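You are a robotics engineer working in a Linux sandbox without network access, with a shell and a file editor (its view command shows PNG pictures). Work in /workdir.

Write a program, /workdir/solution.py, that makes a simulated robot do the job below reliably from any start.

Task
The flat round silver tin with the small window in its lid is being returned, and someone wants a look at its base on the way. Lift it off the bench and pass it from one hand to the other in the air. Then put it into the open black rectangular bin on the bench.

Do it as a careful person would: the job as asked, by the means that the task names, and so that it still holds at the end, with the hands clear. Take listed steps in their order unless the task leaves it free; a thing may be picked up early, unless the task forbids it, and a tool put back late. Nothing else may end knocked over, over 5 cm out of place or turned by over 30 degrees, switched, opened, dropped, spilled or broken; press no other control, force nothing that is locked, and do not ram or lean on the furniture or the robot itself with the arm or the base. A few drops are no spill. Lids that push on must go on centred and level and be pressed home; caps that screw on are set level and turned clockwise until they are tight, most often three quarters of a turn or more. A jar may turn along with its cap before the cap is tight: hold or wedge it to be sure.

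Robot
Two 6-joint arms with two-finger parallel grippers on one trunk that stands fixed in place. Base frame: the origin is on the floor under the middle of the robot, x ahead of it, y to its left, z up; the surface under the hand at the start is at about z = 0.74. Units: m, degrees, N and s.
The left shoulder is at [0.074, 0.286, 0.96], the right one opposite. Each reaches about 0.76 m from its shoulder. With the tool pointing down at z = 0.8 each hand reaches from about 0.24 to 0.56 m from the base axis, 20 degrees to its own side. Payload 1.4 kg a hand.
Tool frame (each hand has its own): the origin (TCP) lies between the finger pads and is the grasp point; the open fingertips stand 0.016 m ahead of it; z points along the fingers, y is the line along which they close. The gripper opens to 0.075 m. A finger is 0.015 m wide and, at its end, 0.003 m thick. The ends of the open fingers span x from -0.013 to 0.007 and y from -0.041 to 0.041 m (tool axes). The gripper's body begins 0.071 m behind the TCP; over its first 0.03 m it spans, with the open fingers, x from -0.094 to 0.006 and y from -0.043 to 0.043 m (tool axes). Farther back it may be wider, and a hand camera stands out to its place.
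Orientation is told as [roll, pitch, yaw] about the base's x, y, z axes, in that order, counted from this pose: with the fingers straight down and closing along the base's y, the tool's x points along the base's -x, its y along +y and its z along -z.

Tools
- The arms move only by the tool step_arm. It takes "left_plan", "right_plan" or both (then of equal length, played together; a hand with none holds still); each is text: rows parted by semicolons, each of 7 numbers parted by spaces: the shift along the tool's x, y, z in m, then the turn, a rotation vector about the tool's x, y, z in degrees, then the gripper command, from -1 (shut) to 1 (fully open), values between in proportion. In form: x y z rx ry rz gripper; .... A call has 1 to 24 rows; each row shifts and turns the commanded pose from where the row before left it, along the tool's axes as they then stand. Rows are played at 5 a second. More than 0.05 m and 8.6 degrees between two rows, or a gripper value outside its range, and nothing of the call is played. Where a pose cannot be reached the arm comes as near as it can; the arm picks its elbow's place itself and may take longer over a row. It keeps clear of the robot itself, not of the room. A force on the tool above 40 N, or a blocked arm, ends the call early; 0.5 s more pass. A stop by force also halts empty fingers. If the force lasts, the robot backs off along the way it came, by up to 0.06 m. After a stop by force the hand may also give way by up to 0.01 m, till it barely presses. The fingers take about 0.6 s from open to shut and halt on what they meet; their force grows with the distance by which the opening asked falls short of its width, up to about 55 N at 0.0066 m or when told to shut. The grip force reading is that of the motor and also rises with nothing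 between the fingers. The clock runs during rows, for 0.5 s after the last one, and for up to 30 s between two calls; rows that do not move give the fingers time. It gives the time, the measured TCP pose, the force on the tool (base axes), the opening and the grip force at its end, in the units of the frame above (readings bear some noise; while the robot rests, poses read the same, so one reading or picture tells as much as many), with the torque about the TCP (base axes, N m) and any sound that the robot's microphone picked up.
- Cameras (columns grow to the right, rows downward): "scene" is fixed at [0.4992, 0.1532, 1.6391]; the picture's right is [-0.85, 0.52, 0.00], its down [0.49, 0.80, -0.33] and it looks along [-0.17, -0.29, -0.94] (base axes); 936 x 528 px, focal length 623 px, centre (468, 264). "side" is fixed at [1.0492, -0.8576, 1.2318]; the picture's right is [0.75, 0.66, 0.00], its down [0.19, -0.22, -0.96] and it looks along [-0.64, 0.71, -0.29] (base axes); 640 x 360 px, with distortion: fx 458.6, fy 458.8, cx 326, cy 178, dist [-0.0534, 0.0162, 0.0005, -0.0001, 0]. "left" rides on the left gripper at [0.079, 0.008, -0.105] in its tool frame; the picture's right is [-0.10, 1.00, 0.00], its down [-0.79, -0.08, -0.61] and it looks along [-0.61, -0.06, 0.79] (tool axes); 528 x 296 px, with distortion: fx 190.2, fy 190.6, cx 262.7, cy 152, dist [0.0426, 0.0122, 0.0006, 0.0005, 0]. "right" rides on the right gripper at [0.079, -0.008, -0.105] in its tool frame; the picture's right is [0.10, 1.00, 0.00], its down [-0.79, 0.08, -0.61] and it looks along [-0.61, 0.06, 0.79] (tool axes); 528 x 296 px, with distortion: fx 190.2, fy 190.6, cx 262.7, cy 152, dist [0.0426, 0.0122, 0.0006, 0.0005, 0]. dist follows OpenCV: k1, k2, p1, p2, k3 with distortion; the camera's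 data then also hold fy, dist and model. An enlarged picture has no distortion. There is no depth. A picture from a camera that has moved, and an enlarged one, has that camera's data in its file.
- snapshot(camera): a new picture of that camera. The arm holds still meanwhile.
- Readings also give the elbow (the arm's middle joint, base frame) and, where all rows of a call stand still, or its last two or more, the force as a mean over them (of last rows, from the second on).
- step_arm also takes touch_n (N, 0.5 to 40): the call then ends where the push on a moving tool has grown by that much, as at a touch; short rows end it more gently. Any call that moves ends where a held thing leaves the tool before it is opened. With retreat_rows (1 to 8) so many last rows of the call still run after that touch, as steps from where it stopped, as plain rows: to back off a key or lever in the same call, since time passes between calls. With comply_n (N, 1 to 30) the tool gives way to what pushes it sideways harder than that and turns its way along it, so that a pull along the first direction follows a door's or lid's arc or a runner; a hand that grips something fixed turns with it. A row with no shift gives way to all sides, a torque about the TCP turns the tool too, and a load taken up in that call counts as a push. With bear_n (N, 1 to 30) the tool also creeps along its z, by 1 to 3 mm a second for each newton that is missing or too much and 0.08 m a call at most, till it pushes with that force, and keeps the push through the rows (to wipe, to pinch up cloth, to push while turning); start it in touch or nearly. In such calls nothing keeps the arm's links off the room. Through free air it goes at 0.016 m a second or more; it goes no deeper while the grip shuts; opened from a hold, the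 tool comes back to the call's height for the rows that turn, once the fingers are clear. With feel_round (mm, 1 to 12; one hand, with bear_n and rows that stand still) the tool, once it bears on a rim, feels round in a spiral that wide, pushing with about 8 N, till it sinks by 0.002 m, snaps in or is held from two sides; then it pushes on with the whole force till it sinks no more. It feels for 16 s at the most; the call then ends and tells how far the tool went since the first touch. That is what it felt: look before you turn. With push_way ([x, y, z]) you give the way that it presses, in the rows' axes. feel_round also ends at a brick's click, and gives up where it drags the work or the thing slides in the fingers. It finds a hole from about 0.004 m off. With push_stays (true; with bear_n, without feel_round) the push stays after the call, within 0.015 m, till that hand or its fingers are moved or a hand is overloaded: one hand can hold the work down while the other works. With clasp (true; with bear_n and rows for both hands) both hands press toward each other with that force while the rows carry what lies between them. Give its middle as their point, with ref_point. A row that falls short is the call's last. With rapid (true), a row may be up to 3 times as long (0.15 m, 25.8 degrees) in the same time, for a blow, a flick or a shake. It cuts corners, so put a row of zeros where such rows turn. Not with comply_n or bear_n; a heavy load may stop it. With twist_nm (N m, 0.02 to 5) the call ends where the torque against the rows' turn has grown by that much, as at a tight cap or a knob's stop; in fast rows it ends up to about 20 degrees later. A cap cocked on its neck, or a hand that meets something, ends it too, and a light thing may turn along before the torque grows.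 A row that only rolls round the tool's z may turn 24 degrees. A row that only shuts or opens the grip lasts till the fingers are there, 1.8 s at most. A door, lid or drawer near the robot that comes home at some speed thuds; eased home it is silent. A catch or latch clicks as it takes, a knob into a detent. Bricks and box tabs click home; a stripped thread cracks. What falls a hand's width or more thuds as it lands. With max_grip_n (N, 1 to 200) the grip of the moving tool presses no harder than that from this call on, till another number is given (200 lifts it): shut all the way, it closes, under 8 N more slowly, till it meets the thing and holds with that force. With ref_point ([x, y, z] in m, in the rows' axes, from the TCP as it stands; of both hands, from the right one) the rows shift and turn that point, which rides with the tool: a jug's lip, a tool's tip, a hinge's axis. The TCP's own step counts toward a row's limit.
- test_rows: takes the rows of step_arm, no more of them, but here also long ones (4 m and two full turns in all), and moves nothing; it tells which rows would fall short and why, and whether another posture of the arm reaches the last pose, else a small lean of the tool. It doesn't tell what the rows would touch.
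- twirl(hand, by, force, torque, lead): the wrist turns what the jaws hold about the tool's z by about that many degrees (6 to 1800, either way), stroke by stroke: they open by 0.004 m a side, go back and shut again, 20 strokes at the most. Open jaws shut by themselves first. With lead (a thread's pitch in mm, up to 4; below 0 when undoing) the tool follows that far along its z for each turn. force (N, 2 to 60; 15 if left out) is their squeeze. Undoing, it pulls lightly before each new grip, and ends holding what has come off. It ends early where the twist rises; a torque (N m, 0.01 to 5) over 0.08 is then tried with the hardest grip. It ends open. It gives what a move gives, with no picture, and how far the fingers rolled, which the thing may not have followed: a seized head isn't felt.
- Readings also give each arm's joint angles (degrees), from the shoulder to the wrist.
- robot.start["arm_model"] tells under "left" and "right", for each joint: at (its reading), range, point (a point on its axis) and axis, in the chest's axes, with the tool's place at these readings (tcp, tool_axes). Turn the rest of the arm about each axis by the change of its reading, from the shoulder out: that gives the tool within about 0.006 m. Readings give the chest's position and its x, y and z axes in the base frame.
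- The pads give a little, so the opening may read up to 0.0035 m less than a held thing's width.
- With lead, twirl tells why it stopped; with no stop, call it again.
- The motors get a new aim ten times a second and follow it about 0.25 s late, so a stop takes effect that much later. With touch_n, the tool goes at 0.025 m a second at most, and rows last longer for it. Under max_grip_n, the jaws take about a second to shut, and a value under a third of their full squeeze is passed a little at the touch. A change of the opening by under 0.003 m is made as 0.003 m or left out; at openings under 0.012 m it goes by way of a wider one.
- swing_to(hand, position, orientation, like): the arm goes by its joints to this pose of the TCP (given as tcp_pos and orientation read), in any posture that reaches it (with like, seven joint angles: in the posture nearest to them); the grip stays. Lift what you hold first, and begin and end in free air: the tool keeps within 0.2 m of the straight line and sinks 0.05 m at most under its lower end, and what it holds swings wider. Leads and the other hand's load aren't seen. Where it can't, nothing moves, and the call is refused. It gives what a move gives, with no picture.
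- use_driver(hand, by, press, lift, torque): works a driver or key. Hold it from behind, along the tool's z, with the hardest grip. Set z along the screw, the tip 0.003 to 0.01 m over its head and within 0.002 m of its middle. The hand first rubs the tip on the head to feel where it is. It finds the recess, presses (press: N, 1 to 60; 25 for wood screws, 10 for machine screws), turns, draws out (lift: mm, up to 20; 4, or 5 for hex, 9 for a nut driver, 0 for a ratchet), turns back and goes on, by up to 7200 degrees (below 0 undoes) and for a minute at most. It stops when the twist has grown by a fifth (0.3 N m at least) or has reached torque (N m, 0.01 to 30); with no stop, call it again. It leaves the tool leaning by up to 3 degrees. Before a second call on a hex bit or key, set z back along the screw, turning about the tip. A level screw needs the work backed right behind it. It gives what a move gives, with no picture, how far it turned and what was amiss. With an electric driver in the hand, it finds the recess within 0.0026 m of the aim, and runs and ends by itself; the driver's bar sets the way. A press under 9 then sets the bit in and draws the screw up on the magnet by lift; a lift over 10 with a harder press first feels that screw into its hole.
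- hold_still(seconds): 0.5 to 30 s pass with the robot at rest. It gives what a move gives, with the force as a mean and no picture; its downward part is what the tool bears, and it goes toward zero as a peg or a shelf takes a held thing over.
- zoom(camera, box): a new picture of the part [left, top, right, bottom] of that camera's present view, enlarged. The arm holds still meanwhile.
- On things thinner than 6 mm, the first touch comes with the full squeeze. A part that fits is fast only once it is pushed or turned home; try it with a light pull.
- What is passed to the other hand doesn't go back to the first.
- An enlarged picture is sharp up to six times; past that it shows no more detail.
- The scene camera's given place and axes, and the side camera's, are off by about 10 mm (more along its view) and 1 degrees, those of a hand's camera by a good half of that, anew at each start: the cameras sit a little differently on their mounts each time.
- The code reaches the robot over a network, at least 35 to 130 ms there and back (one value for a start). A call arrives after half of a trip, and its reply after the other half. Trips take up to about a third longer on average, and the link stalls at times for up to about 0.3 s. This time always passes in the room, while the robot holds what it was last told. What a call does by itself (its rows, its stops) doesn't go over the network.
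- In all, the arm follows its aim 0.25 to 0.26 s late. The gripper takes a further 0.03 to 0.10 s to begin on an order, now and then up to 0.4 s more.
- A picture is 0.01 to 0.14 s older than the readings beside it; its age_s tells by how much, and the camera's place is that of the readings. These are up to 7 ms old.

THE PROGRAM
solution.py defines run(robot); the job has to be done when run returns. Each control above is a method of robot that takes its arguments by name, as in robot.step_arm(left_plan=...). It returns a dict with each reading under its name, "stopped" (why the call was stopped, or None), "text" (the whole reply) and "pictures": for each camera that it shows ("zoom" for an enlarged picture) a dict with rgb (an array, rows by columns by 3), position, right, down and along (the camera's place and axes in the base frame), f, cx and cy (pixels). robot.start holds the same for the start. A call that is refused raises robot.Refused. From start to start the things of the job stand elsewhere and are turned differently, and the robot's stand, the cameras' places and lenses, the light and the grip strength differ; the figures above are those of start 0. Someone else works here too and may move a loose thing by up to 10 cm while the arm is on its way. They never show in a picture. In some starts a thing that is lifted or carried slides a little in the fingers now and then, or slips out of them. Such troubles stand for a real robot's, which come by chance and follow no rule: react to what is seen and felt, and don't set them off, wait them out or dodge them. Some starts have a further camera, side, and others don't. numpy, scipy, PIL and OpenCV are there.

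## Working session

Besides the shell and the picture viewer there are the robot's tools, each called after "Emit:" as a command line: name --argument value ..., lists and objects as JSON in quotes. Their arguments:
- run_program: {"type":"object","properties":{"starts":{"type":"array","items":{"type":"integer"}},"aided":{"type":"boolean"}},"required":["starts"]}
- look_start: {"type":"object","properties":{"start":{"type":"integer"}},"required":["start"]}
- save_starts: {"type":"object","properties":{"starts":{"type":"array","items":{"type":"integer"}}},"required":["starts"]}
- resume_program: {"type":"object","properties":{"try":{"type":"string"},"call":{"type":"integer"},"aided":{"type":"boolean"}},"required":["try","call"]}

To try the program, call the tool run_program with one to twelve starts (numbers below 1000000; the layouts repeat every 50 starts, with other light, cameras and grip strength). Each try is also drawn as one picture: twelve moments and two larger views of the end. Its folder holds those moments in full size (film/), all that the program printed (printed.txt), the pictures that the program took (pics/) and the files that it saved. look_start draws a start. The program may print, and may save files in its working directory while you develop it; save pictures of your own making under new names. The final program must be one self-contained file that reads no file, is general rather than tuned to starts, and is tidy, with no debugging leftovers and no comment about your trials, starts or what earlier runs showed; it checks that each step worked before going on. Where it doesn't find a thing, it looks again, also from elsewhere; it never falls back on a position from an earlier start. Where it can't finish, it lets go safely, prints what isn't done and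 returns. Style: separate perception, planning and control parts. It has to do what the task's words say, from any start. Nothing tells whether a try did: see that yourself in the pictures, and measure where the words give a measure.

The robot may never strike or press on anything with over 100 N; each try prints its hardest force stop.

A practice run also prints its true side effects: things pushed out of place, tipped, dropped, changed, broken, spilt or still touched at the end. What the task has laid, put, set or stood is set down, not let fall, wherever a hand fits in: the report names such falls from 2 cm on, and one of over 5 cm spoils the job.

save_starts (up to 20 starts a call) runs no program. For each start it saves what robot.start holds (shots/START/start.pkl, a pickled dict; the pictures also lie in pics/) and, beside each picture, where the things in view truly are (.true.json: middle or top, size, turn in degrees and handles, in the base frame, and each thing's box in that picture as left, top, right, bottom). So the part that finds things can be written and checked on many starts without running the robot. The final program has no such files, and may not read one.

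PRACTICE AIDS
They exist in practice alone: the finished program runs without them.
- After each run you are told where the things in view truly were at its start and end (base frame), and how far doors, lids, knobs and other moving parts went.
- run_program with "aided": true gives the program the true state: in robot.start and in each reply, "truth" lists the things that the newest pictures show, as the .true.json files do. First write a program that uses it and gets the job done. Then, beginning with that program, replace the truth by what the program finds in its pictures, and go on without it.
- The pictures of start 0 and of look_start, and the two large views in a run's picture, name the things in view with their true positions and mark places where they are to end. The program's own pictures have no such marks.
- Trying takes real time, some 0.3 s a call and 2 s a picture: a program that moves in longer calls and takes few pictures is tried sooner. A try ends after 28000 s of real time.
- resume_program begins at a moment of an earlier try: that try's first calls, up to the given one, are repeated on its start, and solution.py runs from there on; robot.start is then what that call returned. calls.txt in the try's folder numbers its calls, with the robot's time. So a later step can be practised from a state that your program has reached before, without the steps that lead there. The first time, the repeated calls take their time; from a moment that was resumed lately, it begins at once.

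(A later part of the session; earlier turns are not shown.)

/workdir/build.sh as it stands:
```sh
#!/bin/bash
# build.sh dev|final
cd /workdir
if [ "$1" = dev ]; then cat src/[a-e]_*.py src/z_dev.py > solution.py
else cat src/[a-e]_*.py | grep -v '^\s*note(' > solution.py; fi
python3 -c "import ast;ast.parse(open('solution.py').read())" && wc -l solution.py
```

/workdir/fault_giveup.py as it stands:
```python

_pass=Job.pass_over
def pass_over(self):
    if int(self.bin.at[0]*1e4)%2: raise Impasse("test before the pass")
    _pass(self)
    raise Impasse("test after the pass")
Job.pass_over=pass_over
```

Emit:
run_program --starts '[25,509,547,513,517,545]' --aided true

```text
start 25: the program ran to its end; ended at 85 s after 63 calls; force stops 0; side effects: none; picture: runs/028_start25/film.png
truly, at the start (base frame, m): desiccant tin middle [0.519, -0.004, 0.752], turned 32.0 degrees; returns bin middle [0.545, 0.188, 0.775], turned -174.0 degrees; white test lead middle [0.501, 0.424, 0.743]; lithium cell middle [0.518, -0.27, 0.749], turned -83.0 degrees; green test lead middle [0.571, 0.424, 0.743]; lithium cell middle [0.562, -0.27, 0.749], turned -88.0 degrees; white lead first plug middle [0.522, 0.548, 0.746], turned 0.0 degrees; white lead second plug middle [0.482, 0.573, 0.746], turned 0.0 degrees; insert press handle middle [0.753, 0.14, 0.957], slid to -0.0 (shut 0.0, open 0.062)
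truly, at the end (base frame, m): desiccant tin middle [0.544, 0.222, 0.756], turned -104.0 degrees; returns bin middle [0.544, 0.188, 0.775], turned -174.0 degrees; keystone jack middle [0.516, -0.37, 0.755], turned -98.0 degrees; keystone jack middle [0.517, -0.401, 0.755], turned -107.0 degrees; white test lead middle [0.501, 0.424, 0.743]; lithium cell middle [0.518, -0.27, 0.749], turned -83.0 degrees; keystone jack middle [0.521, -0.437, 0.755], turned -114.0 degrees; keystone jack middle [0.568, -0.372, 0.755], turned -108.0 degrees; lithium cell middle [0.562, -0.27, 0.749], turned -88.0 degrees; keystone jack middle [0.566, -0.404, 0.755], turned -97.0 degrees; jacks bin middle [0.565, -0.41, 0.762], turned -90.0 degrees; keystone jack middle [0.57, -0.441, 0.755], turned -65.0 degrees; green test lead middle [0.571, 0.424, 0.743]; lithium cell middle [0.606, -0.27, 0.749], turned -93.0 degrees; white lead second plug middle [0.482, 0.573, 0.746], turned 0.0 degrees; white lead first plug middle [0.522, 0.548, 0.746], turned 0.0 degrees
truly, parts that move: insert press handle slides from 0 (shut) to 62 (open) mm: -0 at the start, -0 to -0 on the way, -0 at the end; insert press power switch turns from -24 (shut) to 24 (open) degrees: -24 at the start, -24 to -24 on the way, -24 at the end; label printer print button slides from 0 (shut) to 3 (open) mm: -0 at the start, -0 to -0 on the way, -0 at the end; label printer power switch turns from -24 (shut) to 24 (open) degrees: -24 at the start, -24 to -24 on the way, -24 at the end; cable tester test button slides from 0 (shut) to 3 (open) mm: -0 at the start, -0 to -0 on the way, -0 at the end
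Done: the tin was passed from hand to hand and lies in the bin.

start 509: the program ran to its end; ended at 82 s after 59 calls; force stops 0; side effects: none; picture: runs/028_start509/film.png
truly, at the start (base frame, m): desiccant tin middle [0.601, 0.017, 0.752], turned 25.0 degrees; returns bin middle [0.416, 0.194, 0.775], turned 86.0 degrees; white test lead middle [0.551, 0.424, 0.743]; green test lead middle [0.621, 0.424, 0.743]; lithium cell middle [0.568, -0.27, 0.749], turned -83.0 degrees
truly, at the end (base frame, m): desiccant tin middle [0.415, 0.201, 0.756], turned -91.0 degrees; returns bin middle [0.416, 0.194, 0.775], turned 86.0 degrees; keystone jack middle [0.566, -0.37, 0.755], turned -98.0 degrees; keystone jack middle [0.567, -0.401, 0.755], turned -107.0 degrees; lithium cell middle [0.568, -0.27, 0.749], turned -83.0 degrees; white test lead middle [0.551, 0.424, 0.743]; keystone jack middle [0.571, -0.437, 0.755], turned -114.0 degrees; keystone jack middle [0.618, -0.372, 0.755], turned -108.0 degrees; lithium cell middle [0.612, -0.27, 0.749], turned -88.0 degrees; keystone jack middle [0.616, -0.405, 0.755], turned -97.0 degrees; jacks bin middle [0.615, -0.41, 0.762], turned -90.0 degrees; keystone jack middle [0.62, -0.441, 0.755], turned -65.0 degrees; green test lead middle [0.621, 0.424, 0.743]; white lead second plug middle [0.532, 0.573, 0.746], turned 0.0 degrees; white lead first plug middle [0.572, 0.548, 0.746], turned 0.0 degrees; lithium cell middle [0.656, -0.27, 0.749], turned -93.0 degrees
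truly, parts that move: insert press power switch turns from -24 (shut) to 24 (open) degrees: -24 at the start, -24 to -24 on the way, -24 at the end; insert press handle slides from 0 (shut) to 62 (open) mm: -0 at the start, -0 to -0 on the way, -0 at the end; cable tester test button slides from 0 (shut) to 3 (open) mm: -0 at the start, -0 to -0 on the way, -0 at the end
Done: the tin was passed from hand to hand and lies in the bin.

start 547: the program ran to its end; ended at 86 s after 65 calls; force stops 0; side effects: none; picture: runs/028_start547/film.png
truly, at the start (base frame, m): desiccant tin middle [0.551, -0.087, 0.752], turned -65.0 degrees; returns bin middle [0.411, 0.136, 0.775], turned -60.0 degrees; lithium cell middle [0.518, -0.32, 0.749], turned -83.0 degrees; lithium cell middle [0.562, -0.32, 0.749], turned -88.0 degrees; white test lead middle [0.501, 0.374, 0.743]; keystone jack middle [0.516, -0.42, 0.755], turned -98.0 degrees; lithium cell middle [0.606, -0.32, 0.749], turned -93.0 degrees; green test lead middle [0.571, 0.374, 0.743]; keystone jack middle [0.517, -0.451, 0.755], turned -107.0 degrees
truly, at the end (base frame, m): desiccant tin middle [0.463, 0.173, 0.756], turned 162.0 degrees; returns bin middle [0.411, 0.136, 0.775], turned -60.0 degrees; white test lead middle [0.501, 0.374, 0.743]; lithium cell middle [0.518, -0.32, 0.749], turned -83.0 degrees; keystone jack middle [0.516, -0.42, 0.755], turned -98.0 degrees; keystone jack middle [0.517, -0.451, 0.755], turned -107.0 degrees; lithium cell middle [0.562, -0.32, 0.749], turned -88.0 degrees; keystone jack middle [0.521, -0.487, 0.755], turned -114.0 degrees; green test lead middle [0.571, 0.374, 0.743]; keystone jack middle [0.566, -0.455, 0.755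], turned -97.0 degrees; jacks bin middle [0.565, -0.46, 0.762], turned -90.0 degrees; lithium cell middle [0.606, -0.32, 0.749], turned -93.0 degrees; keystone jack middle [0.57, -0.491, 0.755], turned -65.0 degrees; green lead first plug middle [0.592, 0.498, 0.746], turned 0.0 degrees; lithium cell middle [0.65, -0.32, 0.749], turned -98.0 degrees; cable tester test button middle [0.67, 0.48, 0.78], slid to -0.0 (shut 0.0, open 0.003)
truly, parts that move: insert press power switch turns from -24 (shut) to 24 (open) degrees: -24 at the start, -24 to -24 on the way, -24 at the end; insert press handle slides from 0 (shut) to 62 (open) mm: -0 at the start, -0 to -0 on the way, -0 at the end; cell tester test button slides from 0 (shut) to 3 (open) mm: -0 at the start, -0 to -0 on the way, -0 at the end; cable tester power switch turns from -24 (shut) to 24 (open) degrees: -24 at the start, -24 to -24 on the way, -24 at the end; label printer print button slides from 0 (shut) to 3 (open) mm: -0 at the start, -0 to -0 on the way, -0 at the end; label printer power switch turns from -24 (shut) to 24 (open) degrees: -24 at the start, -24 to -24 on the way, -24 at the end; cable tester test button slides from 0 (shut) to 3 (open) mm: -0 at the start, -0 to -0 on the way, -0 at the end
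Done: the tin was passed from hand to hand and lies in the bin.

start 513: the program ran to its end; ended at 90 s after 69 calls; force stops 0; side effects: none; picture: runs/028_start513/film.png
truly, at the start (base frame, m): desiccant tin middle [0.593, -0.063, 0.752], turned 125.0 degrees; returns bin middle [0.536, 0.09, 0.775], turned -103.0 degrees; lithium cell middle [0.568, -0.37, 0.749], turned -83.0 degrees
truly, at the end (base frame, m): desiccant tin middle [0.559, 0.113, 0.756], turned -37.0 degrees; returns bin middle [0.536, 0.09, 0.775], turned -103.0 degrees; white test lead middle [0.551, 0.324, 0.743]; lithium cell middle [0.568, -0.37, 0.749], turned -83.0 degrees; white lead second plug middle [0.532, 0.473, 0.746], turned 0.0 degrees; white lead first plug middle [0.572, 0.448, 0.746], turned 0.0 degrees; keystone jack middle [0.566, -0.47, 0.755], turned -98.0 degrees; lithium cell middle [0.612, -0.37, 0.749], turned -88.0 degrees; keystone jack middle [0.567, -0.501, 0.755], turned -107.0 degrees; green test lead middle [0.621, 0.324, 0.743]; green lead second plug middle [0.602, 0.473, 0.746], turned 0.0 degrees; keystone jack middle [0.571, -0.537, 0.755], turned -114.0 degrees; keystone jack middle [0.618, -0.472, 0.755], turned -108.0 degrees; lithium cell middle [0.656, -0.37, 0.749], turned -93.0 degrees; green lead first plug middle [0.642, 0.448, 0.746], turned 0.0 degrees; keystone jack middle [0.616, -0.505, 0.755], turned -97.0 degrees
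truly, parts that move: insert press power switch turns from -24 (shut) to 24 (open) degrees: -24 at the start, -24 to -24 on the way, -24 at the end; insert press handle slides from 0 (shut) to 62 (open) mm: -0 at the start, -0 to -0 on the way, -0 at the end; cell tester test button slides from 0 (shut) to 3 (open) mm: -0 at the start, -0 to -0 on the way, -0 at the end; cable tester test button slides from 0 (shut) to 3 (open) mm: -0 at the start, -0 to -0 on the way, -0 at the end; label printer print button slides from 0 (shut) to 3 (open) mm: -0 at the start, -0 to -0 on the way, -0 at the end; cable tester power switch turns from -24 (shut) to 24 (open) degrees: -24 at the start, -24 to -24 on the way, -24 at the end
Done: the tin was passed from hand to hand and lies in the bin.

start 517: the program ran to its end; ended at 85 s after 60 calls; force stops 0; side effects: none; picture: runs/028_start517/film.png
truly, at the start (base frame, m): desiccant tin middle [0.563, -0.062, 0.752], turned 36.0 degrees; returns bin middle [0.525, 0.137, 0.775], turned -114.0 degrees; lithium cell middle [0.618, -0.32, 0.749], turned -83.0 degrees
truly, at the end (base frame, m): desiccant tin middle [0.5, 0.176, 0.756], turned -63.0 degrees; returns bin middle [0.525, 0.137, 0.775], turned -114.0 degrees; white test lead middle [0.601, 0.374, 0.743]; lithium cell middle [0.618, -0.32, 0.749], turned -83.0 degrees; white lead second plug middle [0.582, 0.523, 0.746], turned 0.0 degrees; lithium cell middle [0.662, -0.32, 0.749], turned -88.0 degrees; white lead first plug middle [0.622, 0.498, 0.746], turned 0.0 degrees; green test lead middle [0.671, 0.374, 0.743]; keystone jack middle [0.668, -0.422, 0.755], turned -108.0 degrees; keystone jack middle [0.666, -0.455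, 0.755], turned -97.0 degrees; jacks bin middle [0.665, -0.46, 0.762], turned -90.0 degrees; green lead second plug middle [0.652, 0.523, 0.746], turned 0.0 degrees; lithium cell middle [0.706, -0.32, 0.749], turned -93.0 degrees
truly, parts that move: insert press power switch turns from -24 (shut) to 24 (open) degrees: -24 at the start, -24 to -24 on the way, -24 at the end; insert press handle slides from 0 (shut) to 62 (open) mm: -0 at the start, -0 to -0 on the way, -0 at the end; cable tester test button slides from 0 (shut) to 3 (open) mm: -0 at the start, -0 to -0 on the way, -0 at the end; cable tester power switch turns from -24 (shut) to 24 (open) degrees: -24 at the start, -24 to -24 on the way, -24 at the end
Done: the tin was passed from hand to hand and lies in the bin.

start 545: the program ran to its end; ended at 106 s after 85 calls; force stops 0; side effects: none; picture: runs/028_start545/film.png
truly, at the start (base frame, m): desiccant tin middle [0.502, -0.069, 0.752], turned 168.0 degrees; returns bin middle [0.635, 0.11, 0.775], turned 84.0 degrees; keystone jack middle [0.617, -0.451, 0.755], turned -107.0 degrees; keystone jack middle [0.616, -0.42, 0.755], turned -98.0 degrees; keystone jack middle [0.621, -0.487, 0.755], turned -114.0 degrees
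truly, at the end (base frame, m): desiccant tin middle [0.573, 0.113, 0.756], turned 88.0 degrees; returns bin middle [0.613, 0.093, 0.775], turned 83.0 degrees; white test lead middle [0.601, 0.374, 0.743]; lithium cell middle [0.618, -0.32, 0.749], turned -83.0 degrees; keystone jack middle [0.616, -0.42, 0.755], turned -98.0 degrees; keystone jack middle [0.617, -0.451, 0.755], turned -107.0 degrees; white lead second plug middle [0.582, 0.523, 0.746], turned 0.0 degrees; keystone jack middle [0.621, -0.487, 0.755], turned -114.0 degrees; lithium cell middle [0.662, -0.32, 0.749], turned -88.0 degrees; white lead first plug middle [0.622, 0.498, 0.746], turned 0.0 degrees; keystone jack middle [0.668, -0.422, 0.755], turned -108.0 degrees; green test lead middle [0.671, 0.374, 0.743]; keystone jack middle [0.666, -0.454, 0.755], turned -97.0 degrees; jacks bin middle [0.665, -0.46, 0.762], turned -90.0 degrees; keystone jack middle [0.67, -0.491, 0.755], turned -65.0 degrees; lithium cell middle [0.706, -0.32, 0.749], turned -93.0 degrees
truly, parts that move: insert press power switch turns from -24 (shut) to 24 (open) degrees: -24 at the start, -24 to -24 on the way, -24 at the end; insert press handle slides from 0 (shut) to 62 (open) mm: -0 at the start, -0 to -0 on the way, -0 at the end; cable tester test button slides from 0 (shut) to 3 (open) mm: -0 at the start, -0 to -0 on the way, -0 at the end; label printer power switch turns from -24 (shut) to 24 (open) degrees: -24 at the start, -24 to -24 on the way, -24 at the end
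Setback: the tin slipped out of the left hand.
Done: the tin was passed from hand to hand and lies in the bin.
```

```bash
cd /workdir && for d in runs/028_*; do echo "$d $(grep '## size up' $d/dev.txt | grep -o 'pick=Pick([^)]*)' | tail -1) $(grep -B1 '## down' $d/dev.txt | cut -c1-100| tr -s ' ' | tr '\n' ' ')"; done; ./build.sh dev && cat fault_giveup.py >> solution.py
```

```text
runs/028_start25 pick=Pick(heading=np.float64(25.11008341220574)  57 t 74.9 step r rows 2 at [539.3 227.5 804.8] F [-3.9, -4.2, 2.1] w 74.9/24.7 q [44 78 41 5 87 7 ## down gap=[ 2.8 2.8 10. ] overreach=[ -4.7 -4.3 -23.7] 
runs/028_start509 pick=Pick(heading=np.float64(-17.925494591689606)  53 t 71.2 step r rows 6 at [409.1 231.9 803.3] F [-4.3, -6.4, 2.2] w 74.9/24.6 q [ 60 65 53 30  ## down gap=[0.9 0.4 0.4] overreach=[-0.9 -0.4 -4.4] 
runs/028_start513 pick=Pick(heading=np.float64(4.892592219703253)  63 t 79.9 step r rows 6 at [538.6 121.6 810.9] F [-8.2, -8.4, 2.5] w 74.6/24.6 q [ 46 65 54 31  ## down gap=[1.4 2.3 2.8] overreach=[-1.4 -2.3 -6.8] 
runs/028_start517 pick=Pick(heading=np.float64(-26.041904122864224)  54 t 75.3 step r rows 6 at [495.9 168. 781.2] F [-4.9, -5.1, 1.8] w 74.7/24.6 q [ 46 67 55 22  ## down gap=[-0.2 0. 0.3] overreach=[ 0.2 -0. -4.3] 
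runs/028_start545 pick=Pick(heading=np.float64(-39.665516881972955)  79 t 95.7 step r rows 2 at [584.7 135.1 792.8] F [6.8, 3.8, 1.7] w 75.0/24.6 q [35 71 55 0 84 63] ## down gap=[7.2 6.5 7.2] overreach=[-11.7 -9. -19.8] 
runs/028_start547 pick=Pick(heading=np.float64(-17.819077601324388)  59 t 75.8 step r rows 2 at [444.6 190.4 807.2] F [0.9, 3.3, 3.8] w 74.9/24.7 q [ 55 58 67 20 11 ## down gap=[5.9 5.9 3.2] overreach=[ -8.2 -8. -14.8] 
1474 solution.py
```

Emit:
run_program --starts '[502,511,526,533]' --aided true

```text
start 502: the program ran to its end; ended at 75 s after 53 calls; force stops 0; side effects: none; picture: runs/029_start502/film.png
truly, at the start (base frame, m): desiccant tin middle [0.412, -0.2, 0.752], turned 130.0 degrees; returns bin middle [0.446, 0.025, 0.775], turned 55.0 degrees; lithium cell middle [0.568, -0.37, 0.749], turned -83.0 degrees; lithium cell middle [0.612, -0.37, 0.749], turned -88.0 degrees; keystone jack middle [0.566, -0.47, 0.755], turned -98.0 degrees; keystone jack middle [0.567, -0.501, 0.755], turned -107.0 degrees; lithium cell middle [0.656, -0.37, 0.749], turned -93.0 degrees
truly, at the end (base frame, m): desiccant tin middle [0.409, -0.193, 0.752], turned -118.0 degrees; returns bin middle [0.446, 0.025, 0.775], turned 55.0 degrees; white test lead middle [0.551, 0.324, 0.743]; lithium cell middle [0.568, -0.37, 0.749], turned -83.0 degrees; white lead second plug middle [0.532, 0.473, 0.746], turned 0.0 degrees; keystone jack middle [0.566, -0.47, 0.755], turned -98.0 degrees; white lead first plug middle [0.572, 0.448, 0.746], turned 0.0 degrees; lithium cell middle [0.612, -0.37, 0.749], turned -88.0 degrees; keystone jack middle [0.567, -0.501, 0.755], turned -107.0 degrees; green test lead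 middle [0.621, 0.324, 0.743]; green lead second plug middle [0.602, 0.473, 0.746], turned 0.0 degrees; keystone jack middle [0.571, -0.537, 0.755], turned -114.0 degrees; keystone jack middle [0.618, -0.472, 0.755], turned -108.0 degrees; lithium cell middle [0.656, -0.37, 0.749], turned -93.0 degrees; keystone jack middle [0.616, -0.505, 0.755], turned -97.0 degrees; jacks bin middle [0.615, -0.51, 0.762], turned -90.0 degrees
truly, parts that move: insert press power switch turns from -24 (shut) to 24 (open) degrees: -24 at the start, -24 to -24 on the way, -24 at the end; insert press handle slides from 0 (shut) to 62 (open) mm: -0 at the start, -0 to -0 on the way, -0 at the end; cell tester test button slides from 0 (shut) to 3 (open) mm: -0 at the start, -0 to -0 on the way, -0 at the end
Can't go on: test after the pass.
Not done: putting it in the bin

start 511: the program ran to its end; ended at 61 s after 44 calls; force stops 0; side effects: none; picture: runs/029_start511/film.png
truly, at the start (base frame, m): desiccant tin middle [0.588, -0.224, 0.752], turned -95.0 degrees; returns bin middle [0.432, 0.212, 0.775], turned 174.0 degrees; keystone jack middle [0.567, -0.451, 0.755], turned -107.0 degrees; keystone jack middle [0.566, -0.42, 0.755], turned -98.0 degrees; keystone jack middle [0.571, -0.487, 0.755], turned -114.0 degrees; lithium cell middle [0.568, -0.32, 0.749], turned -83.0 degrees; keystone jack middle [0.616, -0.455, 0.755], turned -97.0 degrees; jacks bin middle [0.615, -0.46, 0.762], turned -90.0 degrees; keystone jack middle [0.618, -0.422, 0.755], turned -108.0 degrees; keystone jack middle [0.62, -0.491, 0.755], turned -65.0 degrees
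truly, at the end (base frame, m): desiccant tin middle [0.529, -0.211, 0.752], turned -56.0 degrees; returns bin middle [0.432, 0.212, 0.775], turned 174.0 degrees; white test lead middle [0.551, 0.374, 0.743]; lithium cell middle [0.568, -0.32, 0.749], turned -83.0 degrees; keystone jack middle [0.566, -0.42, 0.755], turned -98.0 degrees; keystone jack middle [0.567, -0.451, 0.755], turned -107.0 degrees; white lead second plug middle [0.532, 0.523, 0.746], turned 0.0 degrees; lithium cell middle [0.612, -0.32, 0.749], turned -88.0 degrees; keystone jack middle [0.571, -0.487, 0.755], turned -114.0 degrees; white lead first plug middle [0.572, 0.498, 0.746], turned 0.0 degrees; keystone jack middle [0.618, -0.422, 0.755], turned -108.0 degrees; green test lead middle [0.621, 0.374, 0.743]; keystone jack middle [0.616, -0.455, 0.755], turned -97.0 degrees; jacks bin middle [0.615, -0.46, 0.762], turned -90.0 degrees; lithium cell middle [0.656, -0.32, 0.749], turned -93.0 degrees; keystone jack middle [0.62, -0.491, 0.755], turned -65.0 degrees
truly, parts that move: cell tester test button slides from 0 (shut) to 3 (open) mm: -0 at the start, -0 to -0 on the way, -0 at the end; insert press power switch turns from -24 (shut) to 24 (open) degrees: -24 at the start, -24 to -24 on the way, -24 at the end
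Setback: the tin has moved.
Can't go on: test before the pass.
Not done: passing it to the other hand, putting it in the bin

start 526: the program ran to its end; ended at 80 s after 55 calls; force stops 0; side effects: none; picture: runs/029_start526/film.png
truly, at the start (base frame, m): desiccant tin middle [0.548, -0.1, 0.752], turned 10.0 degrees; returns bin middle [0.542, 0.115, 0.775], turned -89.0 degrees; keystone jack middle [0.621, -0.437, 0.755], turned -114.0 degrees; keystone jack middle [0.617, -0.401, 0.755], turned -107.0 degrees; keystone jack middle [0.616, -0.37, 0.755], turned -98.0 degrees
truly, at the end (base frame, m): desiccant tin middle [0.559, -0.104, 0.752], turned 144.0 degrees; returns bin middle [0.542, 0.115, 0.775], turned -89.0 degrees; keystone jack middle [0.616, -0.37, 0.755], turned -98.0 degrees; keystone jack middle [0.617, -0.401, 0.755], turned -107.0 degrees; white test lead middle [0.601, 0.424, 0.743]; lithium cell middle [0.618, -0.27, 0.749], turned -83.0 degrees; keystone jack middle [0.621, -0.437, 0.755], turned -114.0 degrees; keystone jack middle [0.668, -0.372, 0.755], turned -108.0 degrees; lithium cell middle [0.662, -0.27, 0.749], turned -88.0 degrees; keystone jack middle [0.666, -0.404, 0.755], turned -97.0 degrees; jacks bin middle [0.665, -0.41, 0.762], turned -90.0 degrees; white lead second plug middle [0.582, 0.573, 0.746], turned 0.0 degrees; keystone jack middle [0.67, -0.441, 0.755], turned -65.0 degrees; green test lead middle [0.671, 0.424, 0.743]; white lead first plug middle [0.622, 0.548, 0.746], turned 0.0 degrees; lithium cell middle [0.706, -0.27, 0.749], turned -93.0 degrees
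truly, parts that move: insert press power switch turns from -24 (shut) to 24 (open) degrees: -24 at the start, -24 to -24 on the way, -24 at the end; cell tester test button slides from 0 (shut) to 3 (open) mm: -0 at the start, -0 to -0 on the way, -0 at the end; insert press handle slides from 0 (shut) to 62 (open) mm: -0 at the start, -0 to -0 on the way, -0 at the end
Can't go on: test after the pass.
Not done: putting it in the bin

start 533: the program ran to its end; ended at 83 s after 59 calls; force stops 0; side effects: none; picture: runs/029_start533/film.png
truly, at the start (base frame, m): desiccant tin middle [0.577, -0.155, 0.752], turned -92.0 degrees; returns bin middle [0.485, 0.097, 0.775], turned -68.0 degrees; lithium cell middle [0.568, -0.37, 0.749], turned -83.0 degrees
truly, at the end (base frame, m): desiccant tin middle [0.378, -0.087, 0.752], turned 24.0 degrees; returns bin middle [0.485, 0.097, 0.775], turned -68.0 degrees; white test lead middle [0.551, 0.324, 0.743]; lithium cell middle [0.568, -0.37, 0.749], turned -83.0 degrees; keystone jack middle [0.566, -0.47, 0.755], turned -98.0 degrees; lithium cell middle [0.612, -0.37, 0.749], turned -88.0 degrees; keystone jack middle [0.567, -0.501, 0.755], turned -107.0 degrees; green test lead middle [0.621, 0.324, 0.743]; keystone jack middle [0.571, -0.537, 0.755], turned -114.0 degrees; keystone jack middle [0.618, -0.472, 0.755], turned -108.0 degrees; lithium cell middle [0.656, -0.37, 0.749], turned -93.0 degrees; keystone jack middle [0.616, -0.505, 0.755], turned -97.0 degrees; jacks bin middle [0.615, -0.51, 0.762], turned -90.0 degrees; green lead first plug middle [0.642, 0.448, 0.746], turned 0.0 degrees; keystone jack middle [0.62, -0.541, 0.755], turned -65.0 degrees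; lithium cell middle [0.7, -0.37, 0.749], turned -98.0 degrees
truly, parts that move: insert press power switch turns from -24 (shut) to 24 (open) degrees: -24 at the start, -24 to -24 on the way, -24 at the end; insert press handle slides from 0 (shut) to 62 (open) mm: -0 at the start, -0 to -0 on the way, -0 at the end; cell tester test button slides from 0 (shut) to 3 (open) mm: -0 at the start, -0 to -0 on the way, -0 at the end
Setback: the tin has moved.
Can't go on: test after the pass.
Not done: putting it in the bin
```

```bash
cd /workdir && ./build.sh final && md5sum solution.py && diff final_v1.py solution.py; awk 'length>120{print FILENAME": "FNR": "length}' solution.py; grep -n "note(\|pickle\|open(\"" solution.py; python3 -m pyflakes solution.py 2>&1 | head
```

```text
1395 solution.py
742e530ceff7cf190ed9bbcca37924cf  solution.py
3a4
> from itertools import product
712a714,718
> def beyond_corner(a, b):
>     """Signed distance from a corner, for points that lie `a` and `b` beyond its two faces."""
>     return np.where(np.minimum(a, b) > 0, np.sqrt(a * a + b * b), np.maximum(a, b))
> 
> 
715,716c721,722
<     beyond = np.abs(points[..., :2]) - (BIN_HALF - BIN_WALL / 2)
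<     return np.linalg.norm(np.maximum(beyond, 0), axis=-1) + np.minimum(beyond.max(axis=-1), 0)
---
>     x, y = (np.abs(points[..., axis]) - (BIN_HALF[axis] - BIN_WALL / 2) for axis in (0, 1))
>     return beyond_corner(x, y)
719,721c725,728
< def wall_distance(points):
<     """Distance from points in the bin's frame to its walls."""
<     return np.hypot(beyond_walls(points), np.maximum(points[..., 2] - BIN_HEIGHT, 0)) - BIN_WALL / 2
---
> def wall_room(points, spot):
>     """How far points in the bin's frame keep from its walls; below 0 if a wall parts them from the `spot`."""
>     aside = np.sign(beyond_walls(spot)) * beyond_walls(points) - BIN_WALL / 2
>     return beyond_corner(aside, points[..., 2] - BIN_HEIGHT)
788a796
>     spot = bin_pose.inward(tin_at)
799c807
<         room = min(points[:, 0].min() - TRUNK_FRONT, wall_distance(bin_pose.inward(points)).min())
---
>         room = min(points[:, 0].min() - TRUNK_FRONT, wall_room(bin_pose.inward(points), spot).min())
862a871,872
> # Roll and lean of the hand. Leaning round a tin that is held by its faces lifts the fingers' wedges over the rim.
> HAND_TURNS = [(0, 0), *product((-90, 90), (0, 11, 22))]
893,894c903,904
<     for swing, tilt, roll in grid(np.arange(-70, 71, 10), np.arange(0, 56, 5), [-90, 0, 90]):
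<         world_axes = turn("z", radial + swing) @ turn("y", -tilt) @ POINTING_DOWN @ turn("z", roll)
---
>     for swing, tilt, (roll, lean) in product(range(-70, 71, 10), range(0, 56, 5), HAND_TURNS):
>         world_axes = turn("yz", [-tilt, radial + swing]) @ POINTING_DOWN @ turn("yz", [-lean, roll])
908c918,919
<         room = wall_distance(ats[:, None] + points[points[:, 2] + ats[0, 2] < BIN_HEIGHT + 0.03]).min(axis=1)
---
>         low = points[points[:, 2] + ats[0, 2] < BIN_HEIGHT + 0.025]
>         room = wall_room(ats[:, None] + low, spots[0]).min(axis=1)
python3.13: No module named pyflakes
```

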